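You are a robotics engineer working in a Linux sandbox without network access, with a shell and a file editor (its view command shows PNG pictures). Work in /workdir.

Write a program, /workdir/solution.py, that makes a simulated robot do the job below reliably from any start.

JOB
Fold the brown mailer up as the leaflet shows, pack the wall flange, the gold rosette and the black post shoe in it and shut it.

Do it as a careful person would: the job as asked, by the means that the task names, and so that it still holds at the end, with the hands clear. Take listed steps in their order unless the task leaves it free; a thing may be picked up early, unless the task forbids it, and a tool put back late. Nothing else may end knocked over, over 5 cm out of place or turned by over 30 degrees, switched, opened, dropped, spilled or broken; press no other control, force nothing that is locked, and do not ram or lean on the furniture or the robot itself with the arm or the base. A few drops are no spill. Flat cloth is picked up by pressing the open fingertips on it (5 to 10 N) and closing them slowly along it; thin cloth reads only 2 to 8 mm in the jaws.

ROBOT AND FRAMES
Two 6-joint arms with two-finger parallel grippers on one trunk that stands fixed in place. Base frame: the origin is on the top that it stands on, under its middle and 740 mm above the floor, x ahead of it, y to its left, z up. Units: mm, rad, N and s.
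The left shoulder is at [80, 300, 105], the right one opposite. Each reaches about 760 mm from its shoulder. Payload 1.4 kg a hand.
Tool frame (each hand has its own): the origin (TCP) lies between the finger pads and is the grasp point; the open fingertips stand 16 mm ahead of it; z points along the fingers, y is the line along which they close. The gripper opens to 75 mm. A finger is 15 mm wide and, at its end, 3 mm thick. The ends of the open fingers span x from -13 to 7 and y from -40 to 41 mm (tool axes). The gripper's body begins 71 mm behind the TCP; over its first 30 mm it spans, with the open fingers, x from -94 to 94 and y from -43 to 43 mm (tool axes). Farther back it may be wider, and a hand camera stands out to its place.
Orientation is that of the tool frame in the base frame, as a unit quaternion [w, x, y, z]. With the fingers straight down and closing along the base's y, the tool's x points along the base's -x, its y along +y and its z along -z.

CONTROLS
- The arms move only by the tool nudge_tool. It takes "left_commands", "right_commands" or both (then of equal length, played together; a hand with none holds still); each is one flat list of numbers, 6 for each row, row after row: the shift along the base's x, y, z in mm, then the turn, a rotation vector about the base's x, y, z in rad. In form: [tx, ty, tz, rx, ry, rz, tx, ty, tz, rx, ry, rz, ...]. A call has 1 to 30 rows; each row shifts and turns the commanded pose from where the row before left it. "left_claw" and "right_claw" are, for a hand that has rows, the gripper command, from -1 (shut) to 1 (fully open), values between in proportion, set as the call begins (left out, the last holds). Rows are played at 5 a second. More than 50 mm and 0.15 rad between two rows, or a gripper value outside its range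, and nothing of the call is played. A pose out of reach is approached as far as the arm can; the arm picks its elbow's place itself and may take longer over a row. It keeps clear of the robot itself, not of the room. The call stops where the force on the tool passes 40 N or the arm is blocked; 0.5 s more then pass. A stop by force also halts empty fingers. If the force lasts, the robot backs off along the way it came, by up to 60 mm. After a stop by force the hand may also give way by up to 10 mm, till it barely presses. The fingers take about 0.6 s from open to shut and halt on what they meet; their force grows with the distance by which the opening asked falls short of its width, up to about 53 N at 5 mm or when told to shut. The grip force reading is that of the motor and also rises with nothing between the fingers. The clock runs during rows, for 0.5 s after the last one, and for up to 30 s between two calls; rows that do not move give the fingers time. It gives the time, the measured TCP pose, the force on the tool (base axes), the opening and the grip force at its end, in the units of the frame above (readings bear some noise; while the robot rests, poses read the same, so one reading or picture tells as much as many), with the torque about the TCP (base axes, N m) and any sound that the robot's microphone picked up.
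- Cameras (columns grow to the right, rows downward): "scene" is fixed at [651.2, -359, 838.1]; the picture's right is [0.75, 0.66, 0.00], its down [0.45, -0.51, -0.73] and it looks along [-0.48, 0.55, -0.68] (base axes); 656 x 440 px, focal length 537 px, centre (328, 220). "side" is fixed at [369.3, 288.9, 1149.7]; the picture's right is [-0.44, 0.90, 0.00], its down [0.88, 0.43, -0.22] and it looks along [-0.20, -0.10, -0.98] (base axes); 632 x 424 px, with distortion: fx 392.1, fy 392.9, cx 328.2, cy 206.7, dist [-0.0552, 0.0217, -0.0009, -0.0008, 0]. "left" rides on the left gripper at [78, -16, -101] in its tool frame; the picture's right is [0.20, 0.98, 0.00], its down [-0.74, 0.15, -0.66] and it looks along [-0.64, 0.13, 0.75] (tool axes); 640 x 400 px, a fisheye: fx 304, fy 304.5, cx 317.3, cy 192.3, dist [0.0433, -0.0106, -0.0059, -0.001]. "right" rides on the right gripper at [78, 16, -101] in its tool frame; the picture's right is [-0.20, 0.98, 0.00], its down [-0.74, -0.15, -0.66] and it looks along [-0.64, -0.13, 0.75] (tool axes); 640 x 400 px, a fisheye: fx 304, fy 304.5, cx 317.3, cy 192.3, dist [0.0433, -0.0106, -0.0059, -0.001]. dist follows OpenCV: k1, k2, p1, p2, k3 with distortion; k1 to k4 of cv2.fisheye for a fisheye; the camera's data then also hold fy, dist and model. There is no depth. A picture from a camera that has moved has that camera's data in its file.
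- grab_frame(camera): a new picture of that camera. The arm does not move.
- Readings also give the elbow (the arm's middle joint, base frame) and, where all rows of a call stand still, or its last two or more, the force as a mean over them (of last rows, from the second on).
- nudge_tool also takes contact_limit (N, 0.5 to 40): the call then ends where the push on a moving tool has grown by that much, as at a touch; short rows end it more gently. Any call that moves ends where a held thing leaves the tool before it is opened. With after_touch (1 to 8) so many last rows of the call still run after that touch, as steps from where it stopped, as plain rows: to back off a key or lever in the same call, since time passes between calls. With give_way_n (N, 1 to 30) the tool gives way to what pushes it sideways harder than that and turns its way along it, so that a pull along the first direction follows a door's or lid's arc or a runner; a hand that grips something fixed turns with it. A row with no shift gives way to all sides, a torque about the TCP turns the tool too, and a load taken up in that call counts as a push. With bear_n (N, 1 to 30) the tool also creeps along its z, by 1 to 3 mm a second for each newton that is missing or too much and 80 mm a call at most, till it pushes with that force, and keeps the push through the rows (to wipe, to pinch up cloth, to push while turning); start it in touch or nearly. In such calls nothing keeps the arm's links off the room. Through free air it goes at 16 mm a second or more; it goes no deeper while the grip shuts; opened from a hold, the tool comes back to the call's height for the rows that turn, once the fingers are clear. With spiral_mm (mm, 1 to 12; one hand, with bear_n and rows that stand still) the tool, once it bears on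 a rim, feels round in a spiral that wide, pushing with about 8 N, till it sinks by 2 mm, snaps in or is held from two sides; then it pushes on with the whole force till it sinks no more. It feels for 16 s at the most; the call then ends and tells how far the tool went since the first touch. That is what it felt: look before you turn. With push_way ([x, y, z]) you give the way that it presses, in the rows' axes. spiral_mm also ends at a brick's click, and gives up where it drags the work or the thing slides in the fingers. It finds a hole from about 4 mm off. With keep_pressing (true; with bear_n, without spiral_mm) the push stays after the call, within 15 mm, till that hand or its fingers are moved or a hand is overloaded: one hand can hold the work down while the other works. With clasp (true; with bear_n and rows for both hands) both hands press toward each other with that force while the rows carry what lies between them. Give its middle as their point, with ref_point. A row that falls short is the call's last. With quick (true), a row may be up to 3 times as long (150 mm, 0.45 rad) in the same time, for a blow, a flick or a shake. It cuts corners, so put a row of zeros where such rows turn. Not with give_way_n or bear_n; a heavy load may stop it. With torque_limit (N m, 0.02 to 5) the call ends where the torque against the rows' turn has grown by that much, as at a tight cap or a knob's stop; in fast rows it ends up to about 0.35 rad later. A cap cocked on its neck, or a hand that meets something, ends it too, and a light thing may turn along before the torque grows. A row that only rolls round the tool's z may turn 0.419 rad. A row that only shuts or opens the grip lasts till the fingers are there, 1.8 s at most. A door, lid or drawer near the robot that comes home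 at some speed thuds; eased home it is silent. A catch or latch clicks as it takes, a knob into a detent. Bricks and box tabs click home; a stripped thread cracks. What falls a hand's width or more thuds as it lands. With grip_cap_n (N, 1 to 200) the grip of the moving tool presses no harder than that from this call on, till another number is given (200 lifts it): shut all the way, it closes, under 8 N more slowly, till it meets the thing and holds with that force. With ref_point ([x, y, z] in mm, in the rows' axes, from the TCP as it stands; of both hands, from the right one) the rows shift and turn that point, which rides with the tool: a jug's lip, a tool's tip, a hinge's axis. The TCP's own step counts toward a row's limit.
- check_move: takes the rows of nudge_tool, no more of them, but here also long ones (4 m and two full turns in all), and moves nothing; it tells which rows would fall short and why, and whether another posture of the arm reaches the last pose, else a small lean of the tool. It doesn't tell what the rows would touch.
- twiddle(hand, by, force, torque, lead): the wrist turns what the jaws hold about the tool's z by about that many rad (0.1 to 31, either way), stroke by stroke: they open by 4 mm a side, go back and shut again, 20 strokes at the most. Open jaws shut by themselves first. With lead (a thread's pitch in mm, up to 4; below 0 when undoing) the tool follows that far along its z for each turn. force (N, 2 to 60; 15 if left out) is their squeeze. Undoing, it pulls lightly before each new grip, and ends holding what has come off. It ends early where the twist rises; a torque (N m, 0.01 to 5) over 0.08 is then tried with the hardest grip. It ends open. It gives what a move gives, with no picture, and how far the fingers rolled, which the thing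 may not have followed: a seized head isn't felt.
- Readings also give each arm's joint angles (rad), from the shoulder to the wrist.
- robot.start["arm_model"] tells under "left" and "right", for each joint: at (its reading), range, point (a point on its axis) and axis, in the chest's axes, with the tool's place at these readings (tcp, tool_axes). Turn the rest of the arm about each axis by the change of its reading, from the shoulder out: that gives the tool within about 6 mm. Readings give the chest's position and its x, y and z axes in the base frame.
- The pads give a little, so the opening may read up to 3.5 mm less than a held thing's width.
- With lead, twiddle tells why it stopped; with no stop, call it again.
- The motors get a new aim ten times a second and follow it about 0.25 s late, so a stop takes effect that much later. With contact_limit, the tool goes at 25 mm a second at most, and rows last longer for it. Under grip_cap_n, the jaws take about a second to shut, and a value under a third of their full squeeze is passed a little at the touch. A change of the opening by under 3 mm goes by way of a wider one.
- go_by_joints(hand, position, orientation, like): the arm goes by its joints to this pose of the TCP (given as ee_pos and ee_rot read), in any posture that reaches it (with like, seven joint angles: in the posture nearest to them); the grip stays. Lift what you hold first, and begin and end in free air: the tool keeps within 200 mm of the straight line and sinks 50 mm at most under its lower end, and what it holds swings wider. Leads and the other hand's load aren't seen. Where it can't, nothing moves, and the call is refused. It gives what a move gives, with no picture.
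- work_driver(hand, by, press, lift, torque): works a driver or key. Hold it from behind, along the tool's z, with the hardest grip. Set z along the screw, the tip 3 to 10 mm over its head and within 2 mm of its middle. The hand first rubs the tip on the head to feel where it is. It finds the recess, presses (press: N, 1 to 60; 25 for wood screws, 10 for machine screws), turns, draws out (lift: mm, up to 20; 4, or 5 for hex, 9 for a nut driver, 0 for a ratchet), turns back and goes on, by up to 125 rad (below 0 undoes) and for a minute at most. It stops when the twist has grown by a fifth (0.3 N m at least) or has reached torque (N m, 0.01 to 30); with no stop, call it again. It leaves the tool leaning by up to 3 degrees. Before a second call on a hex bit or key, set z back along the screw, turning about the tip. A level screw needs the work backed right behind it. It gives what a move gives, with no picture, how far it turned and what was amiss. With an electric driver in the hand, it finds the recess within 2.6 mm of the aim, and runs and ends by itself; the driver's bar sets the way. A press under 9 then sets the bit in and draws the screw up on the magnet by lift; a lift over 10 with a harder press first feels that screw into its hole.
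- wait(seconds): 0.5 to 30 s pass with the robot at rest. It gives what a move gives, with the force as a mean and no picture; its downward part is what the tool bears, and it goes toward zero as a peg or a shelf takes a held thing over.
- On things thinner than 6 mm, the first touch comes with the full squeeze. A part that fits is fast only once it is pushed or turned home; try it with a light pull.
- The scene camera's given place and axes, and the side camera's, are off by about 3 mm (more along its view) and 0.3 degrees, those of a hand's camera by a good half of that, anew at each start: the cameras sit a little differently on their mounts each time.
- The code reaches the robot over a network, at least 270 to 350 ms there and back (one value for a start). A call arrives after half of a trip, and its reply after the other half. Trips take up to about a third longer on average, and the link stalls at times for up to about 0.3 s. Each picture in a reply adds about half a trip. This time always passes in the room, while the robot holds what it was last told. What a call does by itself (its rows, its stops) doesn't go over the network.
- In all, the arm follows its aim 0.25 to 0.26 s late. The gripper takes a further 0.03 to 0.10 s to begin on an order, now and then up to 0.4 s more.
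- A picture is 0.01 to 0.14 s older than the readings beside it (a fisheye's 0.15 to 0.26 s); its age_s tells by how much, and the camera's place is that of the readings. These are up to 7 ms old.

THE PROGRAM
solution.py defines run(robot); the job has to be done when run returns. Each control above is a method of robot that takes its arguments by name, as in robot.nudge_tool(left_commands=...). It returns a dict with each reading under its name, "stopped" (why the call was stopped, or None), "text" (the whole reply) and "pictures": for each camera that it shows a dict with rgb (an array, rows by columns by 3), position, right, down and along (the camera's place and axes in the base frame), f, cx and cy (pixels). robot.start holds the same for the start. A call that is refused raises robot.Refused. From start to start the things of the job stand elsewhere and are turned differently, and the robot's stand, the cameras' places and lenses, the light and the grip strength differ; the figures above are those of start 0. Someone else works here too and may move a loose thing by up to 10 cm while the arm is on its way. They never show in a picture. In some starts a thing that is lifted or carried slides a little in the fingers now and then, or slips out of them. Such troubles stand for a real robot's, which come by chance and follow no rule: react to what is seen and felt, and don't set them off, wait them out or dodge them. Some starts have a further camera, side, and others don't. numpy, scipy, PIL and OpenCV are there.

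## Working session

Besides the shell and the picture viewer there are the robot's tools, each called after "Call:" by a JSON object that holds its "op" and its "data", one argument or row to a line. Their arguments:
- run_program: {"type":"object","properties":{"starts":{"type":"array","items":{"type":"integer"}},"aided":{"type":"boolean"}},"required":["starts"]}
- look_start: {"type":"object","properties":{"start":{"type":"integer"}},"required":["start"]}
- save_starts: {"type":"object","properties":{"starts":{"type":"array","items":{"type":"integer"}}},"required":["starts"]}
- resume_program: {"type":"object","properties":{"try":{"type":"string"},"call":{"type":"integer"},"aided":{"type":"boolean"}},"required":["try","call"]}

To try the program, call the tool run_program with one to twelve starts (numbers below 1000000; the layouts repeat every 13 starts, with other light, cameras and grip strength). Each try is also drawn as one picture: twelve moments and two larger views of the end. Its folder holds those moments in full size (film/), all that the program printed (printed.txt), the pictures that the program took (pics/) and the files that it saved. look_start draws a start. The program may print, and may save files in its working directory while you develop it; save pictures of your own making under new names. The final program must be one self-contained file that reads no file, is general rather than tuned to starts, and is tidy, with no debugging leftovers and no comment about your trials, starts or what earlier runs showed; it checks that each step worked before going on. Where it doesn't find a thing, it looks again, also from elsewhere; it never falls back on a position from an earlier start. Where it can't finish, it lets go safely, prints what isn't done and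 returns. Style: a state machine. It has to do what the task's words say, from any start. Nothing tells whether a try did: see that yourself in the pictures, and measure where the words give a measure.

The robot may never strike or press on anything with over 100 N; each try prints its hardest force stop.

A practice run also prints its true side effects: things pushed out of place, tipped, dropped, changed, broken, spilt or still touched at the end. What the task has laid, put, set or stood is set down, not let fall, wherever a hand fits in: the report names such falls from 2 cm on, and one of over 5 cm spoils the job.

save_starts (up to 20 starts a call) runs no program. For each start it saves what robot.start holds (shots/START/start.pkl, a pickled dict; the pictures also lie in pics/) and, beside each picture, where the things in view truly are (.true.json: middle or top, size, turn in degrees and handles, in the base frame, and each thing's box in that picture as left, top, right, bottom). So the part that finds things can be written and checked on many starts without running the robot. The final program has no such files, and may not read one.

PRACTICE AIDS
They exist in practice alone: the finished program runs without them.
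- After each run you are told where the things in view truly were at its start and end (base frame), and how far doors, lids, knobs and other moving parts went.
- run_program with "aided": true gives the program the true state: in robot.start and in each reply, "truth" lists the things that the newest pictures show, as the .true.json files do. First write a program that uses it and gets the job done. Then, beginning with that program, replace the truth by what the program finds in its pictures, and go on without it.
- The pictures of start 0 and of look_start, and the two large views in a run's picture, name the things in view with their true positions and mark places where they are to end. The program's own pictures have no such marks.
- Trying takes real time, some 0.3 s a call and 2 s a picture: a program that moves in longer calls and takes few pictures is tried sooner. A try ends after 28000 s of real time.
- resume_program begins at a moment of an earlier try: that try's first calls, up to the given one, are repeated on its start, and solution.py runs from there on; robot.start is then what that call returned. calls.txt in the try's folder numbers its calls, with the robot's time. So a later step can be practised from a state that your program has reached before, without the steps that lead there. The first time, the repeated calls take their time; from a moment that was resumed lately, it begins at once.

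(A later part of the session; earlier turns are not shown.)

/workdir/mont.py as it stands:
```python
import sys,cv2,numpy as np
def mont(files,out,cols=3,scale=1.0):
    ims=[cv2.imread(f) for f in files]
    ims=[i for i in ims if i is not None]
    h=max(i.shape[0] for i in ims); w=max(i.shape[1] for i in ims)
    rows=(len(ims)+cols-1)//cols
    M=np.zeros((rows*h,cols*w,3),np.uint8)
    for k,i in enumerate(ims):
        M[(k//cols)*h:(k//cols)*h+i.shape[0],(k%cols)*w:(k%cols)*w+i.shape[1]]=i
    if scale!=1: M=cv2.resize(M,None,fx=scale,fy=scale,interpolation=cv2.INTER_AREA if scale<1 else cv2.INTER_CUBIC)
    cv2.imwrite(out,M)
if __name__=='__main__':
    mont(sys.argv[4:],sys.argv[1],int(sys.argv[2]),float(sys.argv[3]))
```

View /workdir/v/a.png

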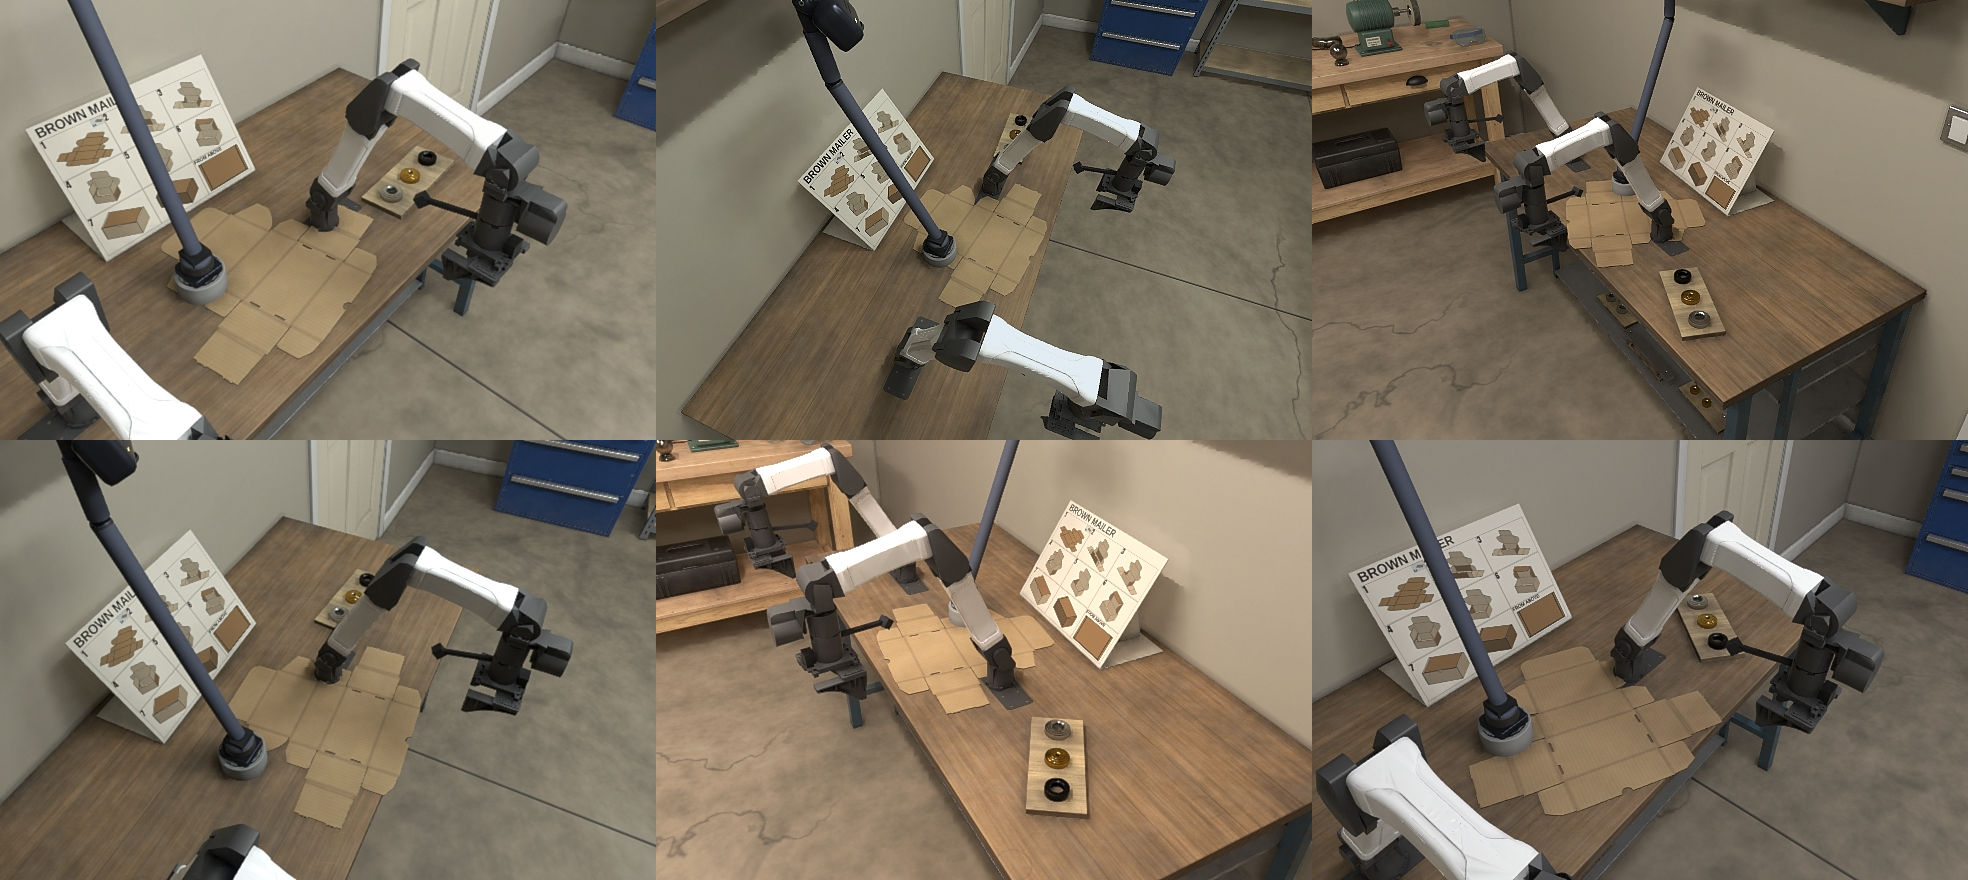

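View /workdir/v/b.png

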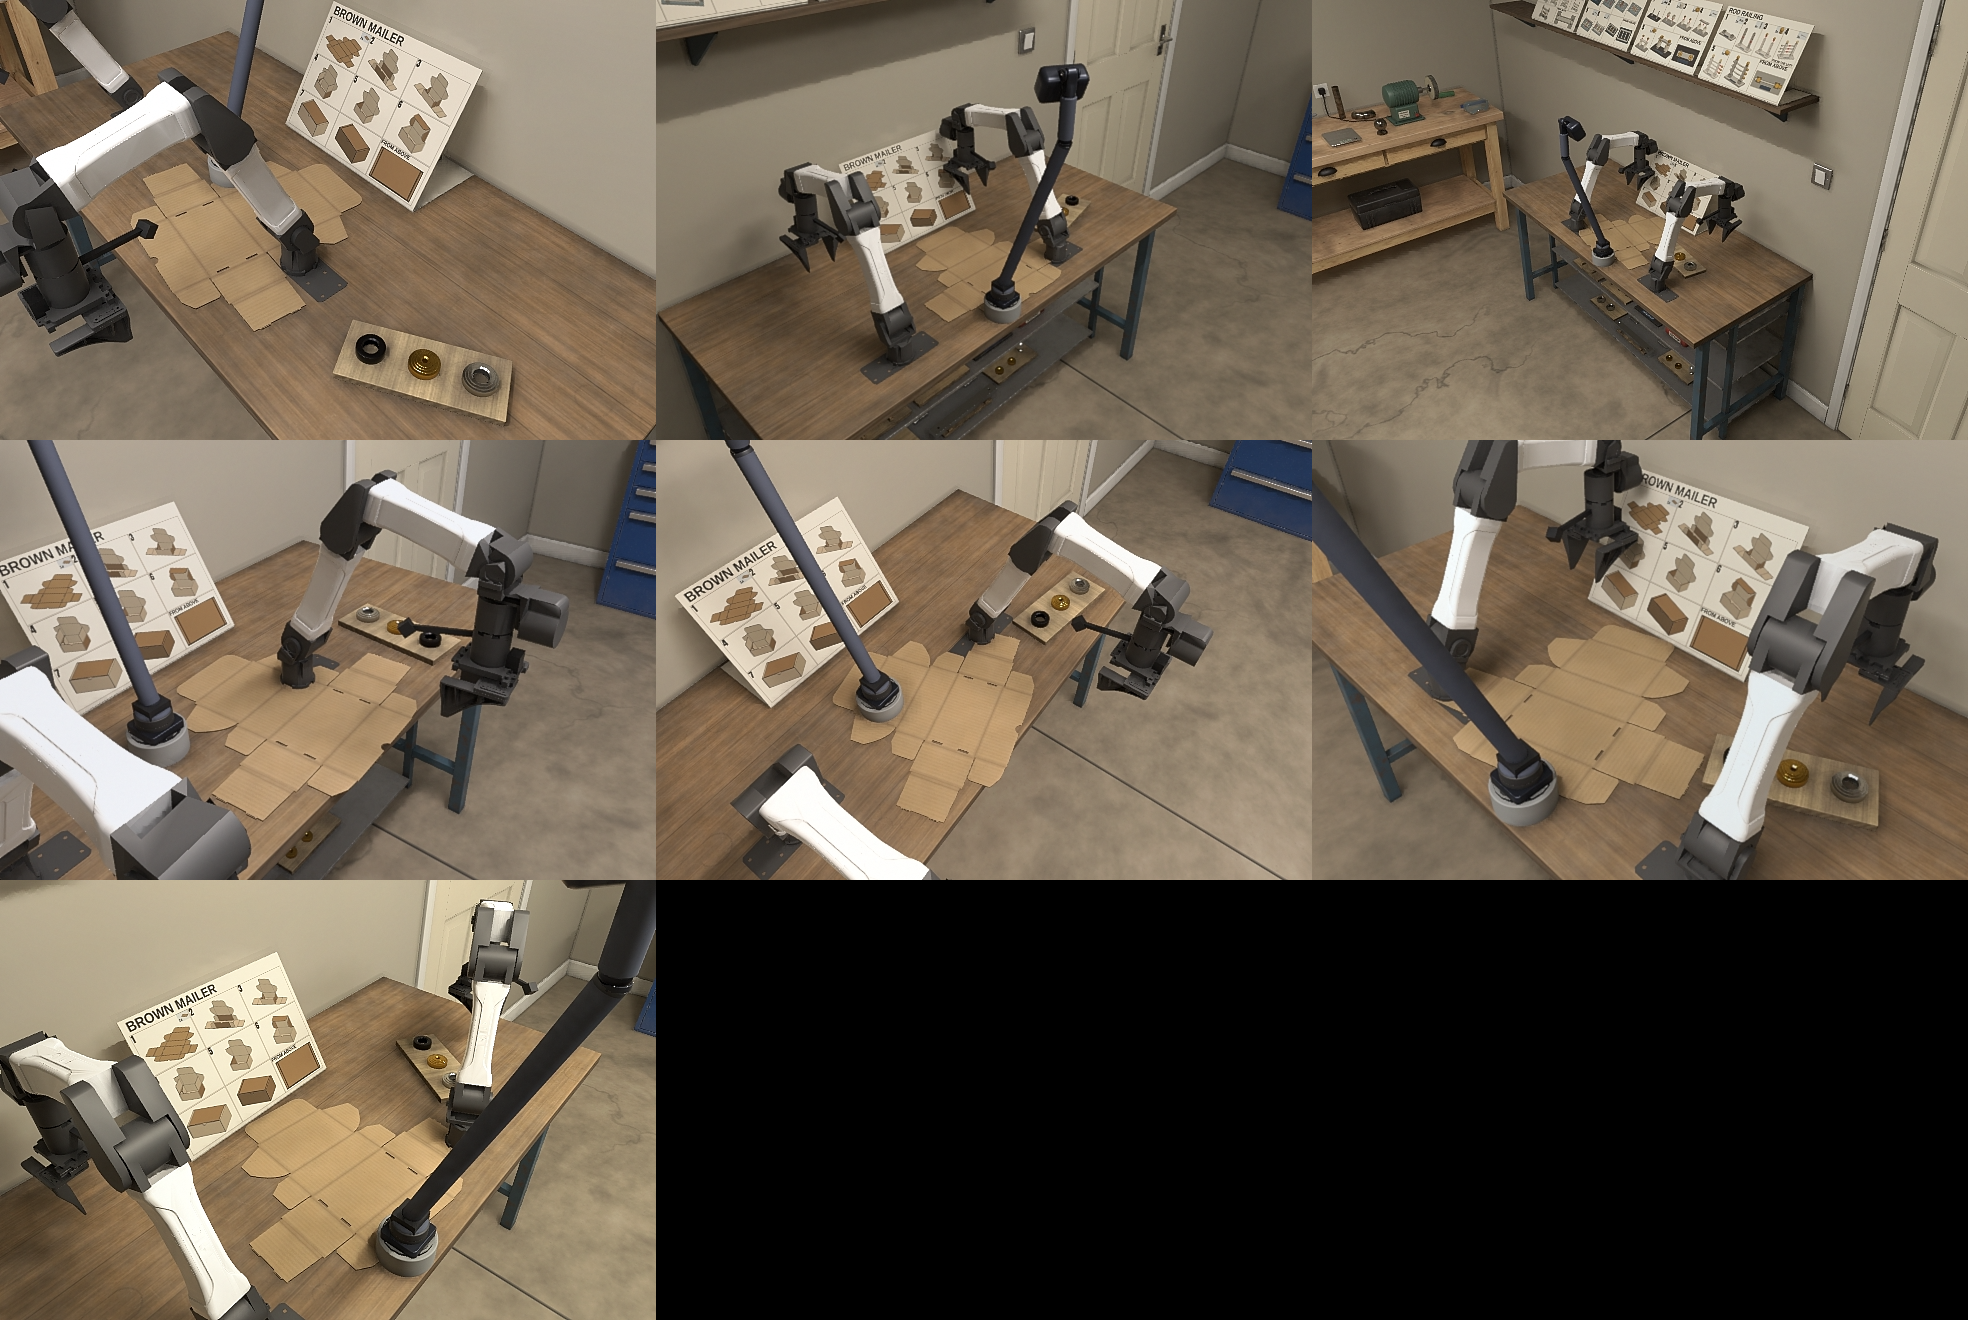

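View /workdir/v/c.png

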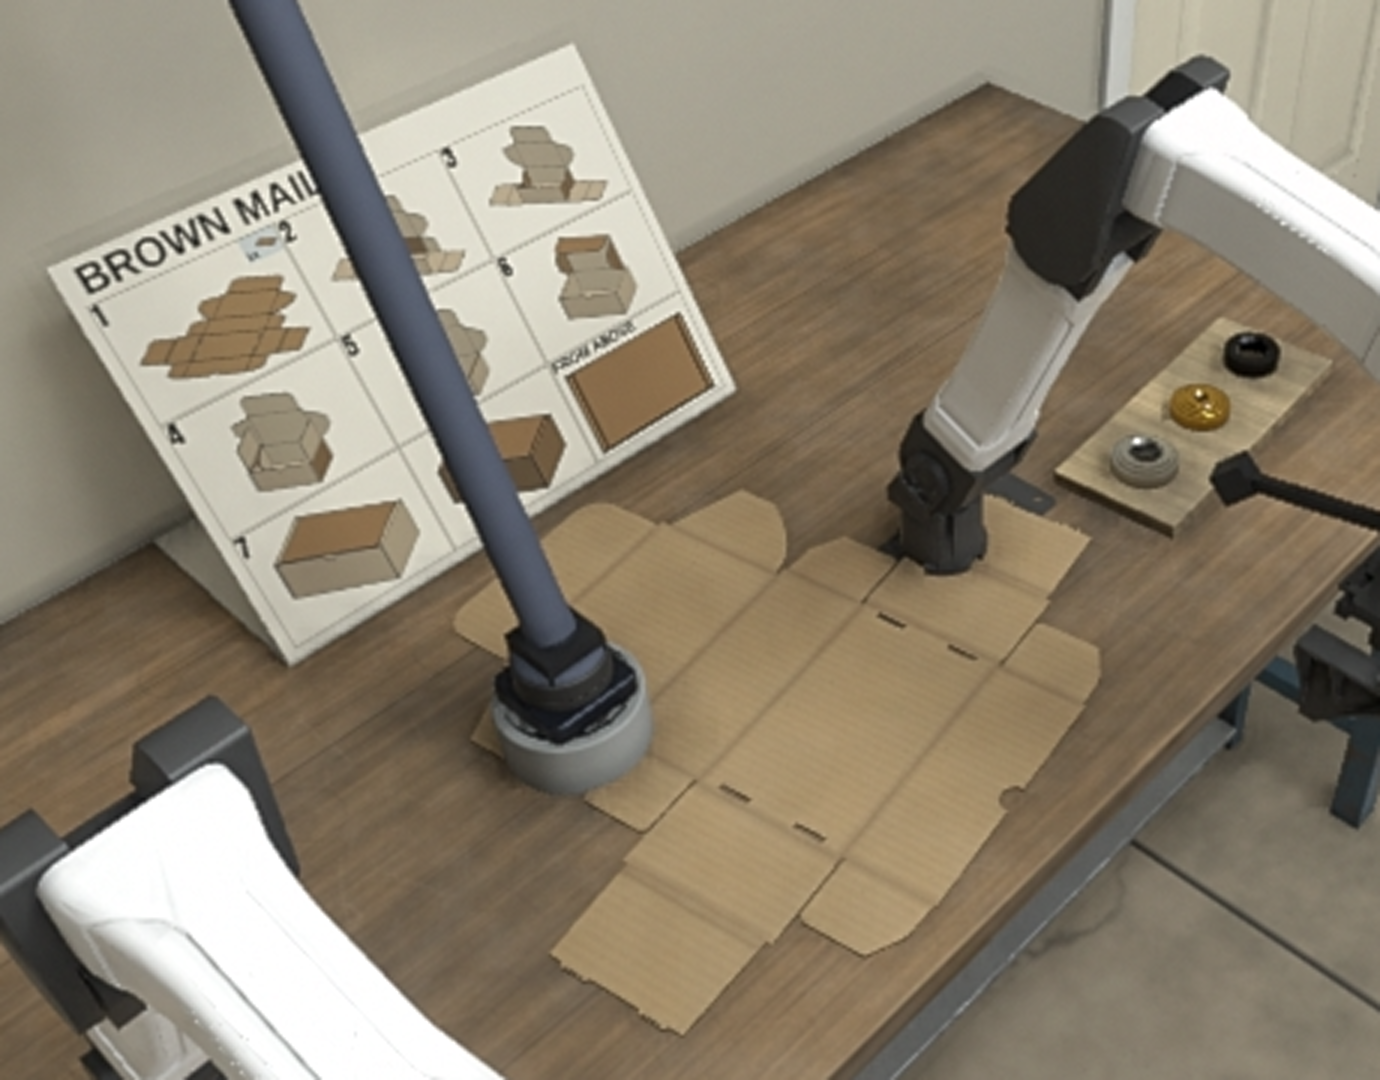

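```bash
cd /workdir; cat > lay.py <<'E'
import json,glob,pickle,sys
for s in map(int,sys.argv[1:]):
    th={}
    for f in glob.glob(f'shots/{s}/pics/*.true.json'):
        for t in json.load(open(f))['things']: th[t['name']]=t
    d=pickle.load(open(f'shots/{s}/start.pkl','rb'))
    print('==',s,list(d['pictures']),d['left_ee_pos'],d['right_ee_pos'],'scene',d['pictures']['scene']['position'],d['pictures']['scene']['f'], 'side', d['pictures'].get('side',{}).get('position'))
    for n in sorted(th):
        t=th[n]
        if 'moves' in t and s not in (11,12,7): 
            continue
        print('  ',n,{k:v for k,v in t.items() if k not in('name','box','tilt','moves')})
E
python3 lay.py 0 1 2 3 4 5 6 7 8 9 10 11 12
```

```text
== 0 ['scene', 'right', 'left', 'side'] [394.0, 296.4, 113.1] [398.3, -296.9, 118.9] scene [ 651.2 -359.   838.1] 537.0 side [ 369.3  288.9 1149.7]
   black post shoe {'centre': [115.0, 631.0, 23.0], 'size': [48.0, 48.0, 16.0], 'yaw': 5.0, 'foot_top_z': [15.0, 31.0]}
   brown mailer {'centre': [130.0, 130.0, 2.0], 'size': [196.0, 113.0, 3.0], 'yaw': 99.0, 'foot_top_z': [0.0, 3.0]}
   brown mailer inside {'top': [126.0, 130.0, 3.0], 'size': [152.0, 86.0], 'yaw': 99.0}
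   gold rosette {'centre': [122.0, 546.0, 24.0], 'size': [50.0, 50.0, 17.0], 'yaw': 5.0, 'foot_top_z': [15.0, 32.0]}
   order board {'centre': [122.0, 546.0, 8.0], 'size': [110.0, 260.0, 15.0], 'yaw': 5.0, 'foot_top_z': [0.0, 15.0]}
   wall flange {'centre': [129.0, 461.0, 24.0], 'size': [54.0, 54.0, 17.0], 'yaw': 5.0, 'foot_top_z': [15.0, 32.0]}
== 1 ['scene', 'right', 'left', 'side'] [399.4, 296.2, 102.9] [400.1, -295.8, 119.7] scene [ 311.3 -456.1  940.5] 350.9 side [ 290.7  138.8 1180.9]
   black post shoe {'centre': [55.0, 654.0, 23.0], 'size': [48.0, 48.0, 16.0], 'yaw': 4.0, 'foot_top_z': [15.0, 31.0]}
   brown mailer {'centre': [143.0, 98.0, 2.0], 'size': [196.0, 113.0, 3.0], 'yaw': 81.0, 'foot_top_z': [0.0, 3.0]}
   brown mailer inside {'top': [139.0, 99.0, 3.0], 'size': [152.0, 86.0], 'yaw': 81.0}
   gold rosette {'centre': [61.0, 569.0, 24.0], 'size': [50.0, 50.0, 17.0], 'yaw': 4.0, 'foot_top_z': [15.0, 32.0]}
   wall flange {'centre': [67.0, 484.0, 24.0], 'size': [54.0, 54.0, 17.0], 'yaw': 4.0, 'foot_top_z': [15.0, 32.0]}
== 2 ['scene', 'right', 'left', 'side'] [397.9, 296.2, 112.2] [398.7, -296.3, 118.8] scene [ 923.8 1534.1 1039. ] 604.4 side [ 520.5   15.5 1478.9]
   black post shoe {'centre': [137.0, 514.0, 23.0], 'size': [48.0, 48.0, 16.0], 'yaw': 158.0, 'foot_top_z': [15.0, 31.0]}
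   brown mailer {'centre': [150.0, 129.0, 2.0], 'size': [196.0, 113.0, 3.0], 'yaw': 65.0, 'foot_top_z': [0.0, 3.0]}
   brown mailer inside {'top': [146.0, 130.0, 3.0], 'size': [152.0, 86.0], 'yaw': 65.0}
   gold rosette {'centre': [169.0, 593.0, 24.0], 'size': [50.0, 50.0, 17.0], 'yaw': 158.0, 'foot_top_z': [15.0, 32.0]}
   order board {'centre': [169.0, 593.0, 8.0], 'size': [110.0, 260.0, 15.0], 'yaw': 158.0, 'foot_top_z': [0.0, 15.0]}
   wall flange {'centre': [201.0, 671.0, 24.0], 'size': [54.0, 54.0, 17.0], 'yaw': 158.0, 'foot_top_z': [15.0, 32.0]}
== 3 ['scene', 'right', 'left', 'side'] [397.6, 296.2, 112.5] [398.1, -296.5, 119.1] scene [ 399.3 -413.8  942.3] 488.7 side [ 512.7  209.2 1115.4]
   black post shoe {'centre': [15.0, 661.0, 23.0], 'size': [48.0, 48.0, 16.0], 'yaw': -4.0, 'foot_top_z': [15.0, 31.0]}
   brown mailer {'centre': [183.0, 190.0, 2.0], 'size': [196.0, 113.0, 3.0], 'yaw': 95.0, 'foot_top_z': [0.0, 3.0]}
   brown mailer inside {'top': [179.0, 190.0, 3.0], 'size': [152.0, 86.0], 'yaw': 95.0}
   gold rosette {'centre': [9.0, 576.0, 24.0], 'size': [50.0, 50.0, 17.0], 'yaw': -4.0, 'foot_top_z': [15.0, 32.0]}
   wall flange {'centre': [3.0, 491.0, 24.0], 'size': [54.0, 54.0, 17.0], 'yaw': -4.0, 'foot_top_z': [15.0, 32.0]}
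== 4 ['scene', 'right', 'left', 'side'] [397.2, 296.2, 110.9] [398.7, -295.6, 117.6] scene [ 619.7 1290.4  850.5] 604.4 side [ -53.2  266.5 1193.6]
   black post shoe {'centre': [140.0, 664.0, 23.0], 'size': [48.0, 48.0, 16.0], 'yaw': -33.0, 'foot_top_z': [15.0, 31.0]}
   brown mailer {'centre': [144.0, 111.0, 2.0], 'size': [196.0, 113.0, 3.0], 'yaw': 84.0, 'foot_top_z': [0.0, 3.0]}
   brown mailer inside {'top': [140.0, 112.0, 3.0], 'size': [152.0, 86.0], 'yaw': 84.0}
   gold rosette {'centre': [93.0, 594.0, 24.0], 'size': [50.0, 50.0, 17.0], 'yaw': -33.0, 'foot_top_z': [15.0, 32.0]}
   wall flange {'centre': [46.0, 523.0, 24.0], 'size': [54.0, 54.0, 17.0], 'yaw': -33.0, 'foot_top_z': [15.0, 32.0]}
== 5 ['scene', 'right', 'left', 'side'] [398.7, 296.8, 106.6] [399.2, -296.1, 116.7] scene [ 652.8 -396.5  801.8] 540.2 side [ 432.9  168.7 1128.1]
   black post shoe {'centre': [167.0, 498.0, 23.0], 'size': [48.0, 48.0, 16.0], 'yaw': -129.0, 'foot_top_z': [15.0, 31.0]}
   brown mailer {'centre': [152.0, 105.0, 2.0], 'size': [196.0, 113.0, 3.0], 'yaw': 64.0, 'foot_top_z': [0.0, 3.0]}
   brown mailer inside {'top': [149.0, 106.0, 3.0], 'size': [152.0, 86.0], 'yaw': 64.0}
   gold rosette {'centre': [101.0, 552.0, 24.0], 'size': [50.0, 50.0, 17.0], 'yaw': -129.0, 'foot_top_z': [15.0, 32.0]}
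   order board {'centre': [101.0, 552.0, 8.0], 'size': [110.0, 260.0, 15.0], 'yaw': -129.0, 'foot_top_z': [0.0, 15.0]}
   wall flange {'centre': [35.0, 606.0, 24.0], 'size': [54.0, 54.0, 17.0], 'yaw': -129.0, 'foot_top_z': [15.0, 32.0]}
== 6 ['scene', 'right', 'left', 'side'] [397.3, 296.5, 112.2] [398.4, -296.3, 119.2] scene [536.3 919.3 804.3] 604.4 side [ 221.1  171.4 1210.8]
   black post shoe {'centre': [106.0, 536.0, 23.0], 'size': [48.0, 48.0, 16.0], 'yaw': -149.0, 'foot_top_z': [15.0, 31.0]}
   brown mailer {'centre': [136.0, 138.0, 2.0], 'size': [196.0, 113.0, 3.0], 'yaw': 83.0, 'foot_top_z': [0.0, 3.0]}
   brown mailer inside {'top': [132.0, 138.0, 3.0], 'size': [152.0, 86.0], 'yaw': 83.0}
   gold rosette {'centre': [63.0, 609.0, 24.0], 'size': [50.0, 50.0, 17.0], 'yaw': -149.0, 'foot_top_z': [15.0, 32.0]}
   wall flange {'centre': [20.0, 682.0, 24.0], 'size': [54.0, 54.0, 17.0], 'yaw': -149.0, 'foot_top_z': [15.0, 32.0]}
== 7 ['scene', 'right', 'left', 'side'] [396.7, 296.9, 112.0] [398.2, -296.7, 118.9] scene [-845.8  933.4 1062.4] 604.4 side [-123.8   -8.8 1098. ]
   black post shoe {'centre': [218.0, -584.0, 23.0], 'size': [48.0, 48.0, 16.0], 'yaw': -167.0, 'foot_top_z': [15.0, 31.0]}
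   brown mailer {'centre': [115.0, -113.0, 2.0], 'size': [196.0, 113.0, 3.0], 'yaw': -91.0, 'foot_top_z': [0.0, 3.0]}
   brown mailer back wall {'centre': [207.0, -114.0, 2.0], 'axis': [-0.02, -1.0, 0.0], 'pivot': [171.0, -114.0, 2.0], 'now': -0.0, 'shut_open': [90.0, 0.0]}
   brown mailer inside {'top': [119.0, -113.0, 3.0], 'size': [152.0, 86.0], 'yaw': -91.0}
   brown mailer left lid wing {'centre': [299.0, -3.0, 2.0], 'handles': [[310.0, 25.0, 2.0]], 'axis': [1.0, -0.02, 0.0], 'pivot': [297.0, -29.0, 2.0], 'now': 0.0, 'shut_open': [90.0, 0.0]}
   brown mailer lid {'centre': [297.0, -116.0, 2.0], 'axis': [-0.02, -1.0, 0.0], 'pivot': [242.0, -115.0, 2.0], 'now': -0.0, 'shut_open': [90.0, 0.0]}
   brown mailer right back ear {'centre': [203.0, -235.0, 2.0], 'handles': [[199.0, -254.0, 2.0]], 'axis': [-1.0, 0.02, 0.0], 'pivot': [206.0, -209.0, 2.0], 'now': 0.0, 'shut_open': [90.0, 0.0]}
   brown mailer right inner wall {'centre': [111.0, -324.0, 2.0], 'handles': [[110.0, -351.0, 2.0]], 'axis': [-1.0, 0.02, 0.0], 'pivot': [111.0, -289.0, 2.0], 'now': 0.0, 'shut_open': [90.0, 0.0]}
   brown mailer right lid wing {'centre': [295.0, -230.0, 2.0], 'handles': [[305.0, -257.0, 2.0]], 'axis': [-1.0, 0.02, 0.0], 'pivot': [294.0, -203.0, 2.0], 'now': 0.0, 'shut_open': [90.0, 0.0]}
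   brown mailer right outer wall {'centre': [112.0, -247.0, 2.0], 'axis': [-1.0, 0.02, 0.0], 'pivot': [113.0, -211.0, 2.0], 'now': -0.0, 'shut_open': [90.0, 0.0]}
   brown mailer right wall top {'centre': [111.0, -285.0, 2.0], 'axis': [-1.0, 0.02, 0.0], 'pivot': [112.0, -282.0, 2.0], 'now': 0.0, 'shut_open': [90.0, 0.0]}
   brown mailer tuck flap {'centre': [384.0, -118.0, 2.0], 'handles': [[408.0, -118.0, 2.0]], 'axis': [-0.02, -1.0, 0.0], 'pivot': [352.0, -117.0, 2.0], 'now': -0.0, 'shut_open': [90.0, 0.0]}
   gold rosette {'centre': [199.0, -502.0, 24.0], 'size': [50.0, 50.0, 17.0], 'yaw': -167.0, 'foot_top_z': [15.0, 32.0]}
   leaflet {'centre': [532.0, -117.0, 133.0], 'size': [420.0, 193.0, 265.0], 'yaw': -90.0, 'foot_top_z': [0.0, 265.0]}
   order board {'centre': [199.0, -502.0, 8.0], 'size': [110.0, 260.0, 15.0], 'yaw': -167.0, 'foot_top_z': [0.0, 15.0]}
   wall flange {'centre': [179.0, -419.0, 24.0], 'size': [54.0, 54.0, 17.0], 'yaw': -167.0, 'foot_top_z': [15.0, 32.0]}
== 8 ['scene', 'right', 'left', 'side'] [397.4, 296.0, 128.4] [396.8, -296.4, 126.2] scene [-1251.2 -1824.   1535. ] 604.4 side [   9.7   56.9 1005. ]
   black post shoe {'centre': [281.0, -124.0, 23.0], 'size': [48.0, 48.0, 16.0], 'yaw': -10.0, 'foot_top_z': [15.0, 31.0]}
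   brown mailer {'centre': [136.0, 109.0, 2.0], 'size': [196.0, 113.0, 3.0], 'yaw': -100.0, 'foot_top_z': [0.0, 3.0]}
   brown mailer inside {'top': [140.0, 108.0, 3.0], 'size': [152.0, 86.0], 'yaw': -100.0}
   gold rosette {'centre': [266.0, -207.0, 24.0], 'size': [50.0, 50.0, 17.0], 'yaw': -10.0, 'foot_top_z': [15.0, 32.0]}
   leaflet {'centre': [538.0, 112.0, 133.0], 'size': [420.0, 193.0, 265.0], 'yaw': -87.0, 'foot_top_z': [0.0, 265.0]}
   order board {'centre': [266.0, -207.0, 8.0], 'size': [110.0, 260.0, 15.0], 'yaw': -10.0, 'foot_top_z': [0.0, 15.0]}
   wall flange {'centre': [252.0, -291.0, 24.0], 'size': [54.0, 54.0, 17.0], 'yaw': -10.0, 'foot_top_z': [15.0, 32.0]}
== 9 ['scene', 'right', 'left', 'side'] [394.8, 296.0, 110.5] [400.9, -296.0, 117.3] scene [ 701.8 -460.1  695.2] 604.4 side [ 518.6  115.1 1082. ]
   black post shoe {'centre': [213.0, 563.0, 23.0], 'size': [48.0, 48.0, 16.0], 'yaw': -95.0, 'foot_top_z': [15.0, 31.0]}
   brown mailer {'centre': [184.0, 225.0, 2.0], 'size': [196.0, 113.0, 3.0], 'yaw': 94.0, 'foot_top_z': [0.0, 3.0]}
   brown mailer inside {'top': [180.0, 224.0, 3.0], 'size': [152.0, 86.0], 'yaw': 94.0}
   gold rosette {'centre': [128.0, 570.0, 24.0], 'size': [50.0, 50.0, 17.0], 'yaw': -95.0, 'foot_top_z': [15.0, 32.0]}
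   wall flange {'centre': [43.0, 577.0, 24.0], 'size': [54.0, 54.0, 17.0], 'yaw': -95.0, 'foot_top_z': [15.0, 32.0]}
== 10 ['scene', 'right', 'left', 'side'] [397.4, 296.0, 112.8] [397.9, -296.6, 119.9] scene [ 536.6 -346.   915.4] 475.1 side [ 341.7  287.3 1130.2]
   black post shoe {'centre': [161.0, 417.0, 23.0], 'size': [48.0, 48.0, 16.0], 'yaw': 173.0, 'foot_top_z': [15.0, 31.0]}
   brown mailer {'centre': [169.0, 93.0, 2.0], 'size': [196.0, 113.0, 3.0], 'yaw': 106.0, 'foot_top_z': [0.0, 3.0]}
   brown mailer inside {'top': [165.0, 92.0, 3.0], 'size': [152.0, 86.0], 'yaw': 106.0}
   gold rosette {'centre': [171.0, 502.0, 24.0], 'size': [50.0, 50.0, 17.0], 'yaw': 173.0, 'foot_top_z': [15.0, 32.0]}
   order board {'centre': [171.0, 502.0, 8.0], 'size': [110.0, 260.0, 15.0], 'yaw': 173.0, 'foot_top_z': [0.0, 15.0]}
   wall flange {'centre': [182.0, 586.0, 24.0], 'size': [54.0, 54.0, 17.0], 'yaw': 173.0, 'foot_top_z': [15.0, 32.0]}
== 11 ['scene', 'right', 'left', 'side'] [398.9, 296.5, 115.4] [396.2, -296.8, 122.4] scene [-299.2 -528.8  741.1] 601.6 side [ -29.5  -64.5 1042.9]
   black post shoe {'centre': [271.0, -196.0, 23.0], 'size': [48.0, 48.0, 16.0], 'yaw': 25.0, 'foot_top_z': [15.0, 31.0]}
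   brown mailer {'centre': [140.0, 79.0, 2.0], 'size': [196.0, 113.0, 3.0], 'yaw': -74.0, 'foot_top_z': [0.0, 3.0]}
   brown mailer back wall {'centre': [228.0, 105.0, 2.0], 'axis': [0.28, -0.96, 0.0], 'pivot': [194.0, 95.0, 2.0], 'now': -0.0, 'shut_open': [90.0, 0.0]}
   brown mailer inside {'top': [144.0, 80.0, 3.0], 'size': [152.0, 86.0], 'yaw': -74.0}
   brown mailer left back ear {'centre': [193.0, 220.0, 2.0], 'handles': [[184.0, 237.0, 2.0]], 'axis': [0.96, 0.28, 0.0], 'pivot': [202.0, 196.0, 2.0], 'now': 0.0, 'shut_open': [90.0, 0.0]}
   brown mailer left lid wing {'centre': [283.0, 239.0, 2.0], 'handles': [[285.0, 269.0, 2.0]], 'axis': [0.96, 0.28, 0.0], 'pivot': [289.0, 213.0, 2.0], 'now': 0.0, 'shut_open': [90.0, 0.0]}
   brown mailer left outer wall {'centre': [102.0, 208.0, 2.0], 'axis': [0.96, 0.28, 0.0], 'pivot': [112.0, 173.0, 2.0], 'now': -0.0, 'shut_open': [90.0, 0.0]}
   brown mailer lid {'centre': [315.0, 130.0, 2.0], 'axis': [0.28, -0.96, 0.0], 'pivot': [262.0, 115.0, 2.0], 'now': -0.0, 'shut_open': [90.0, 0.0]}
   brown mailer right inner wall {'centre': [199.0, -123.0, 2.0], 'handles': [[207.0, -150.0, 2.0]], 'axis': [-0.96, -0.28, 0.0], 'pivot': [189.0, -90.0, 2.0], 'now': 0.0, 'shut_open': [90.0, 0.0]}
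   brown mailer right lid wing {'centre': [347.0, 21.0, 2.0], 'handles': [[364.0, -2.0, 2.0]], 'axis': [-0.96, -0.28, 0.0], 'pivot': [338.0, 46.0, 2.0], 'now': 0.0, 'shut_open': [90.0, 0.0]}
   brown mailer right wall top {'centre': [188.0, -87.0, 2.0], 'axis': [-0.96, -0.28, 0.0], 'pivot': [187.0, -83.0, 2.0], 'now': 0.0, 'shut_open': [90.0, 0.0]}
   brown mailer tuck flap {'centre': [398.0, 155.0, 2.0], 'handles': [[421.0, 161.0, 2.0]], 'axis': [0.28, -0.96, 0.0], 'pivot': [367.0, 146.0, 2.0], 'now': -0.0, 'shut_open': [90.0, 0.0]}
   gold rosette {'centre': [307.0, -273.0, 24.0], 'size': [50.0, 50.0, 17.0], 'yaw': 25.0, 'foot_top_z': [15.0, 32.0]}
   leaflet {'centre': [540.0, 131.0, 133.0], 'size': [420.0, 193.0, 265.0], 'yaw': -89.0, 'foot_top_z': [0.0, 265.0]}
   order board {'centre': [307.0, -273.0, 8.0], 'size': [110.0, 260.0, 15.0], 'yaw': 25.0, 'foot_top_z': [0.0, 15.0]}
   wall flange {'centre': [344.0, -350.0, 24.0], 'size': [54.0, 54.0, 17.0], 'yaw': 25.0, 'foot_top_z': [15.0, 32.0]}
== 12 ['scene', 'right', 'left', 'side'] [398.2, 296.2, 112.2] [188.4, -630.1, 117.2] scene [-243.   499.3  759.5] 526.7 side [-105.1   21.  1094.7]
   black post shoe {'centre': [315.0, -545.0, 23.0], 'size': [48.0, 48.0, 16.0], 'yaw': -122.0, 'foot_top_z': [15.0, 31.0]}
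   brown mailer {'centre': [132.0, -75.0, 2.0], 'size': [196.0, 113.0, 3.0], 'yaw': -97.0, 'foot_top_z': [0.0, 3.0]}
   brown mailer inside {'top': [136.0, -76.0, 3.0], 'size': [152.0, 86.0], 'yaw': -97.0}
   brown mailer left back ear {'centre': [236.0, 33.0, 2.0], 'handles': [[235.0, 53.0, 2.0]], 'axis': [0.99, -0.12, 0.0], 'pivot': [236.0, 8.0, 2.0], 'now': 0.0, 'shut_open': [90.0, 0.0]}
   brown mailer left inner wall {'centre': [157.0, 134.0, 2.0], 'handles': [[160.0, 161.0, 2.0]], 'axis': [0.99, -0.12, 0.0], 'pivot': [153.0, 99.0, 2.0], 'now': 0.0, 'shut_open': [90.0, 0.0]}
   brown mailer left lid wing {'centre': [326.0, 16.0, 2.0], 'handles': [[340.0, 42.0, 2.0]], 'axis': [0.99, -0.12, 0.0], 'pivot': [322.0, -10.0, 2.0], 'now': 0.0, 'shut_open': [90.0, 0.0]}
   brown mailer left outer wall {'centre': [148.0, 58.0, 2.0], 'axis': [0.99, -0.12, 0.0], 'pivot': [144.0, 22.0, 2.0], 'now': -0.0, 'shut_open': [90.0, 0.0]}
   brown mailer left wall top {'centre': [152.0, 96.0, 2.0], 'axis': [0.99, -0.12, 0.0], 'pivot': [152.0, 93.0, 2.0], 'now': 0.0, 'shut_open': [90.0, 0.0]}
   brown mailer lid {'centre': [314.0, -97.0, 2.0], 'axis': [-0.12, -0.99, 0.0], 'pivot': [259.0, -90.0, 2.0], 'now': -0.0, 'shut_open': [90.0, 0.0]}
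   brown mailer right inner wall {'centre': [108.0, -285.0, 2.0], 'handles': [[105.0, -312.0, 2.0]], 'axis': [-0.99, 0.12, 0.0], 'pivot': [112.0, -250.0, 2.0], 'now': 0.0, 'shut_open': [90.0, 0.0]}
   brown mailer right wall top {'centre': [112.0, -247.0, 2.0], 'axis': [-0.99, 0.12, 0.0], 'pivot': [113.0, -244.0, 2.0], 'now': 0.0, 'shut_open': [90.0, 0.0]}
   brown mailer tuck flap {'centre': [400.0, -107.0, 2.0], 'handles': [[424.0, -109.0, 2.0]], 'axis': [-0.12, -0.99, 0.0], 'pivot': [368.0, -103.0, 2.0], 'now': -0.0, 'shut_open': [90.0, 0.0]}
   gold rosette {'centre': [243.0, -500.0, 24.0], 'size': [50.0, 50.0, 17.0], 'yaw': -122.0, 'foot_top_z': [15.0, 32.0]}
   leaflet {'centre': [540.0, -106.0, 133.0], 'size': [420.0, 193.0, 265.0], 'yaw': -89.0, 'foot_top_z': [0.0, 265.0]}
   order board {'centre': [243.0, -500.0, 8.0], 'size': [110.0, 260.0, 15.0], 'yaw': -122.0, 'foot_top_z': [0.0, 15.0]}
   wall flange {'centre': [171.0, -455.0, 24.0], 'size': [54.0, 54.0, 17.0], 'yaw': -122.0, 'foot_top_z': [15.0, 32.0]}
```

```bash
cd /workdir; python3 mont.py v/a.png 3 1 shots/{0,1,2,3,4,5,6,7,8,9,10,11,12}/pics/000_side.png
```

```text
(no output)
```

View /workdir/v/a.png

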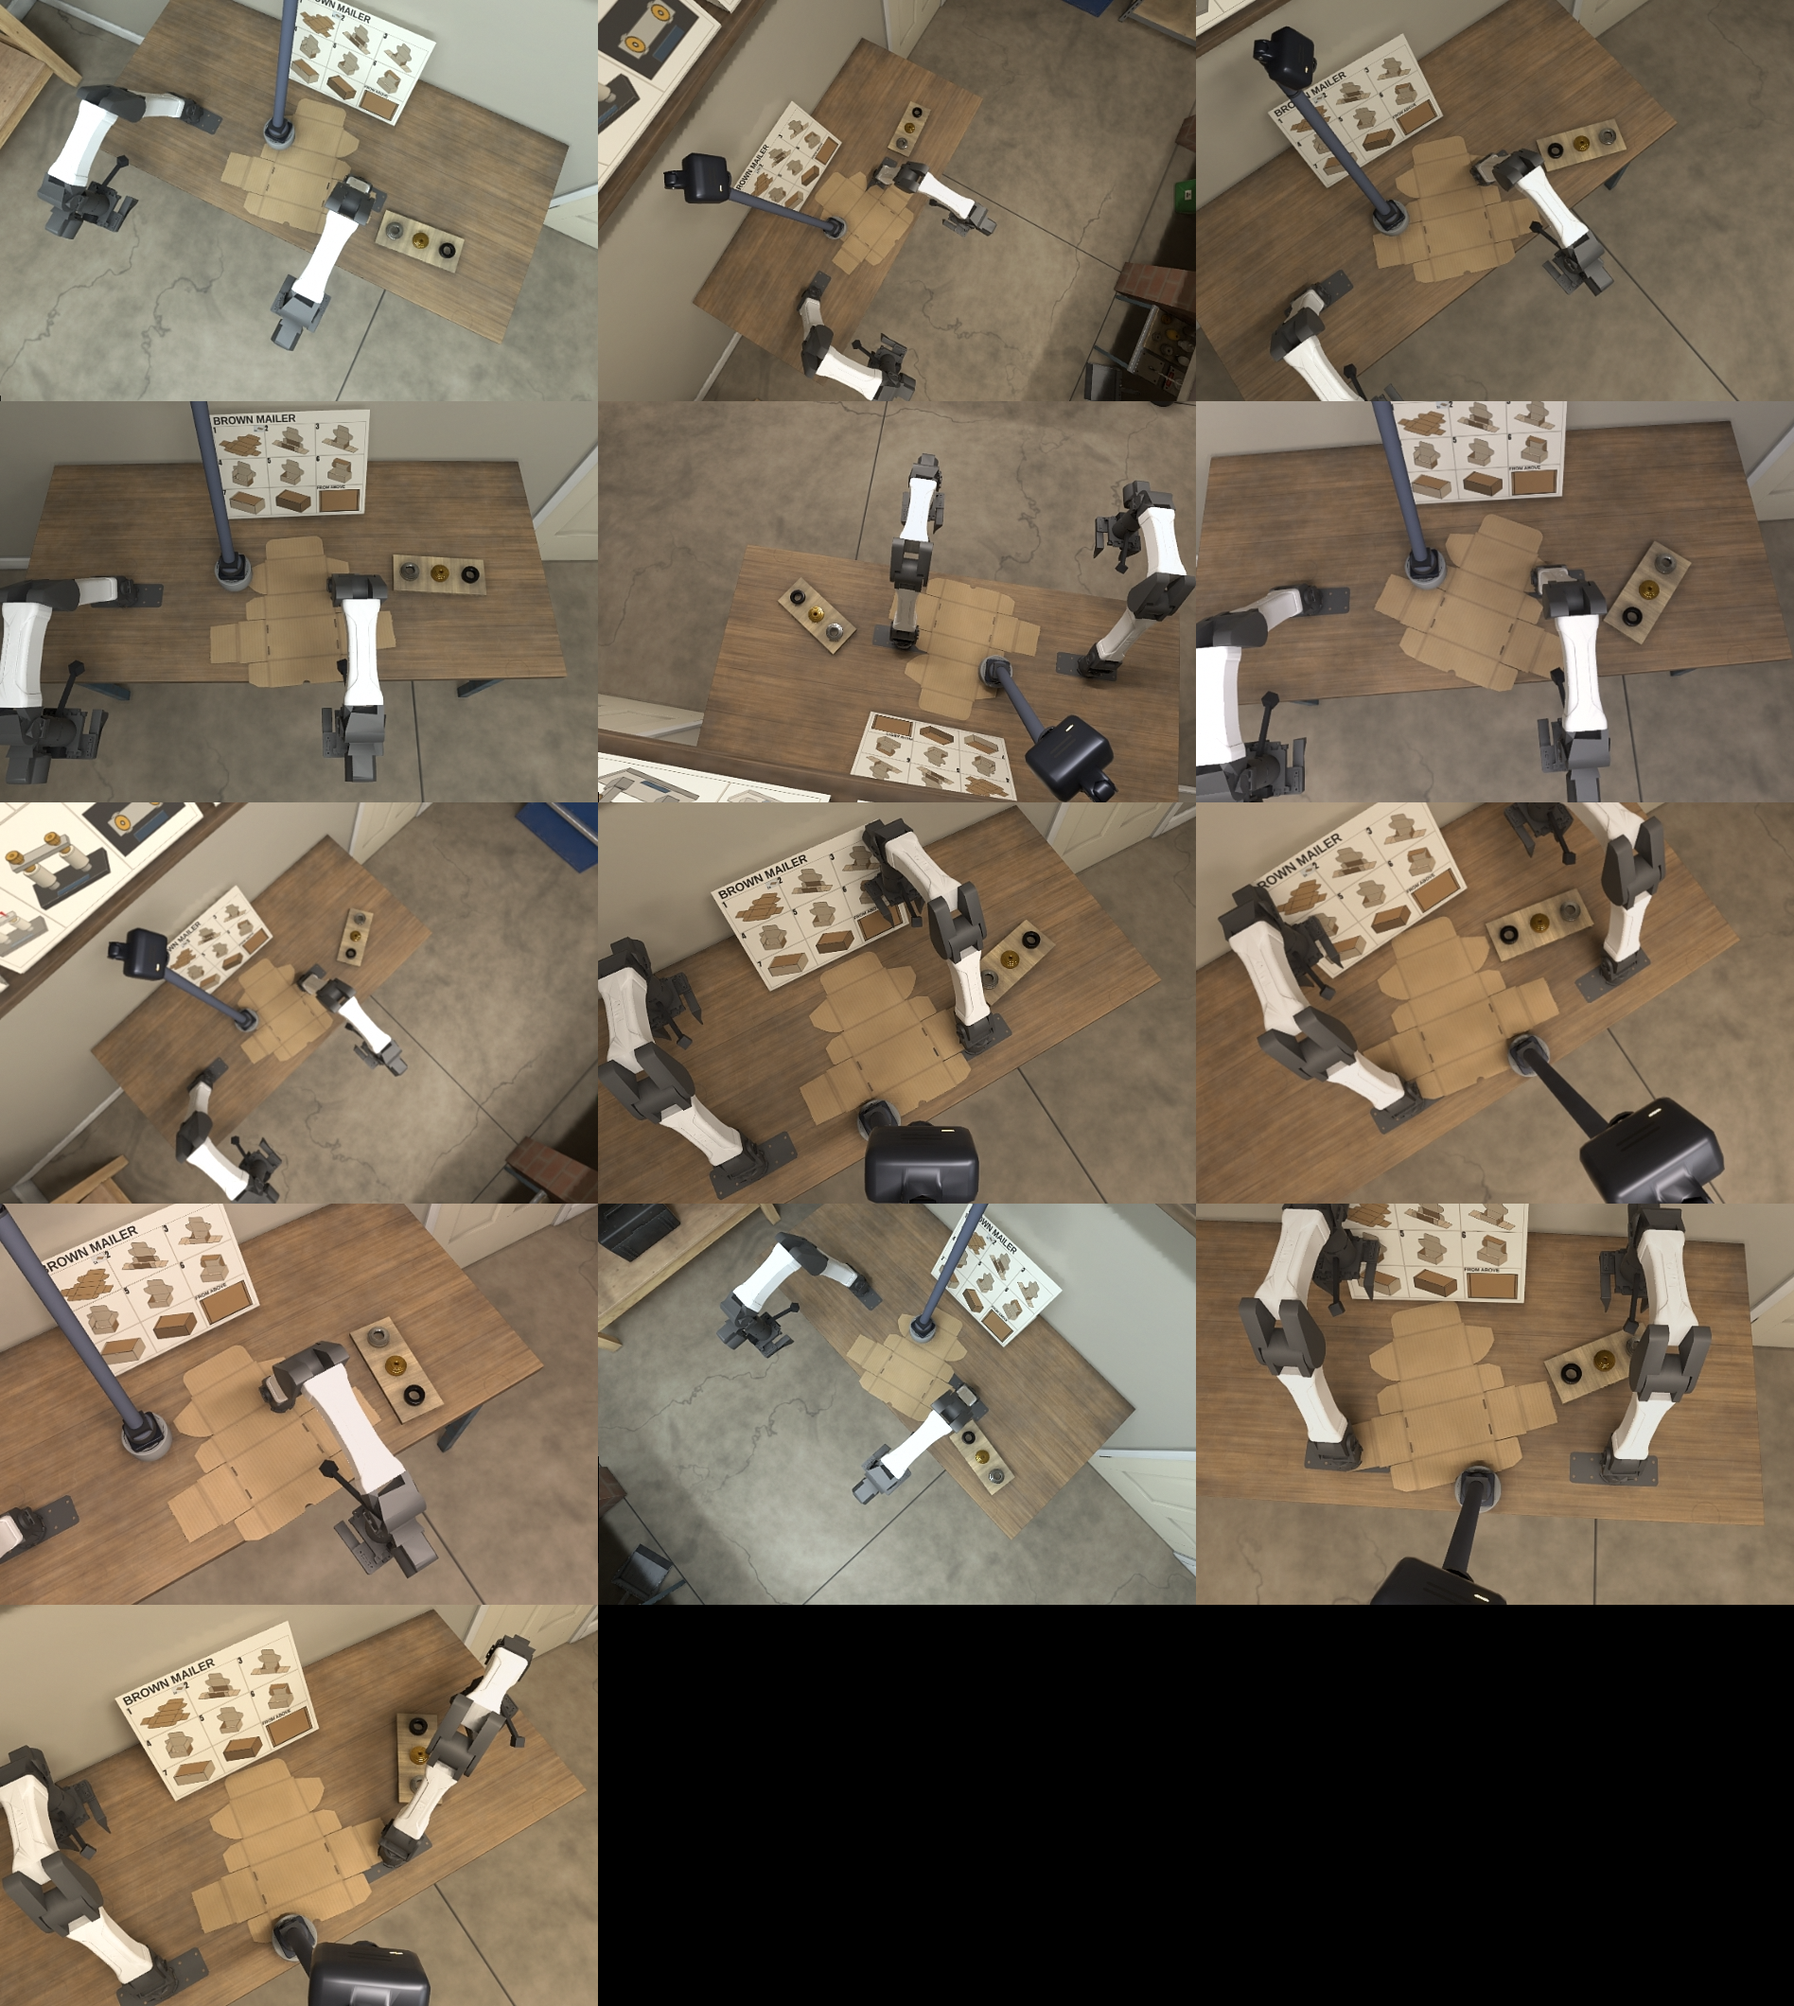

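```bash
cd /workdir; python3 -c "
import cv2
i=cv2.imread('shots/6/pics/000_scene.png')
cv2.imwrite('v/c.png',cv2.resize(i[0:220,270:500],None,fx=5,fy=5,interpolation=cv2.INTER_CUBIC))
"; python3 mont.py v/a.png 2 1.3 shots/{7,8,11,12}/pics/000_left.png shots/{7,8}/pics/000_right.png
```

```text
(no output)
```

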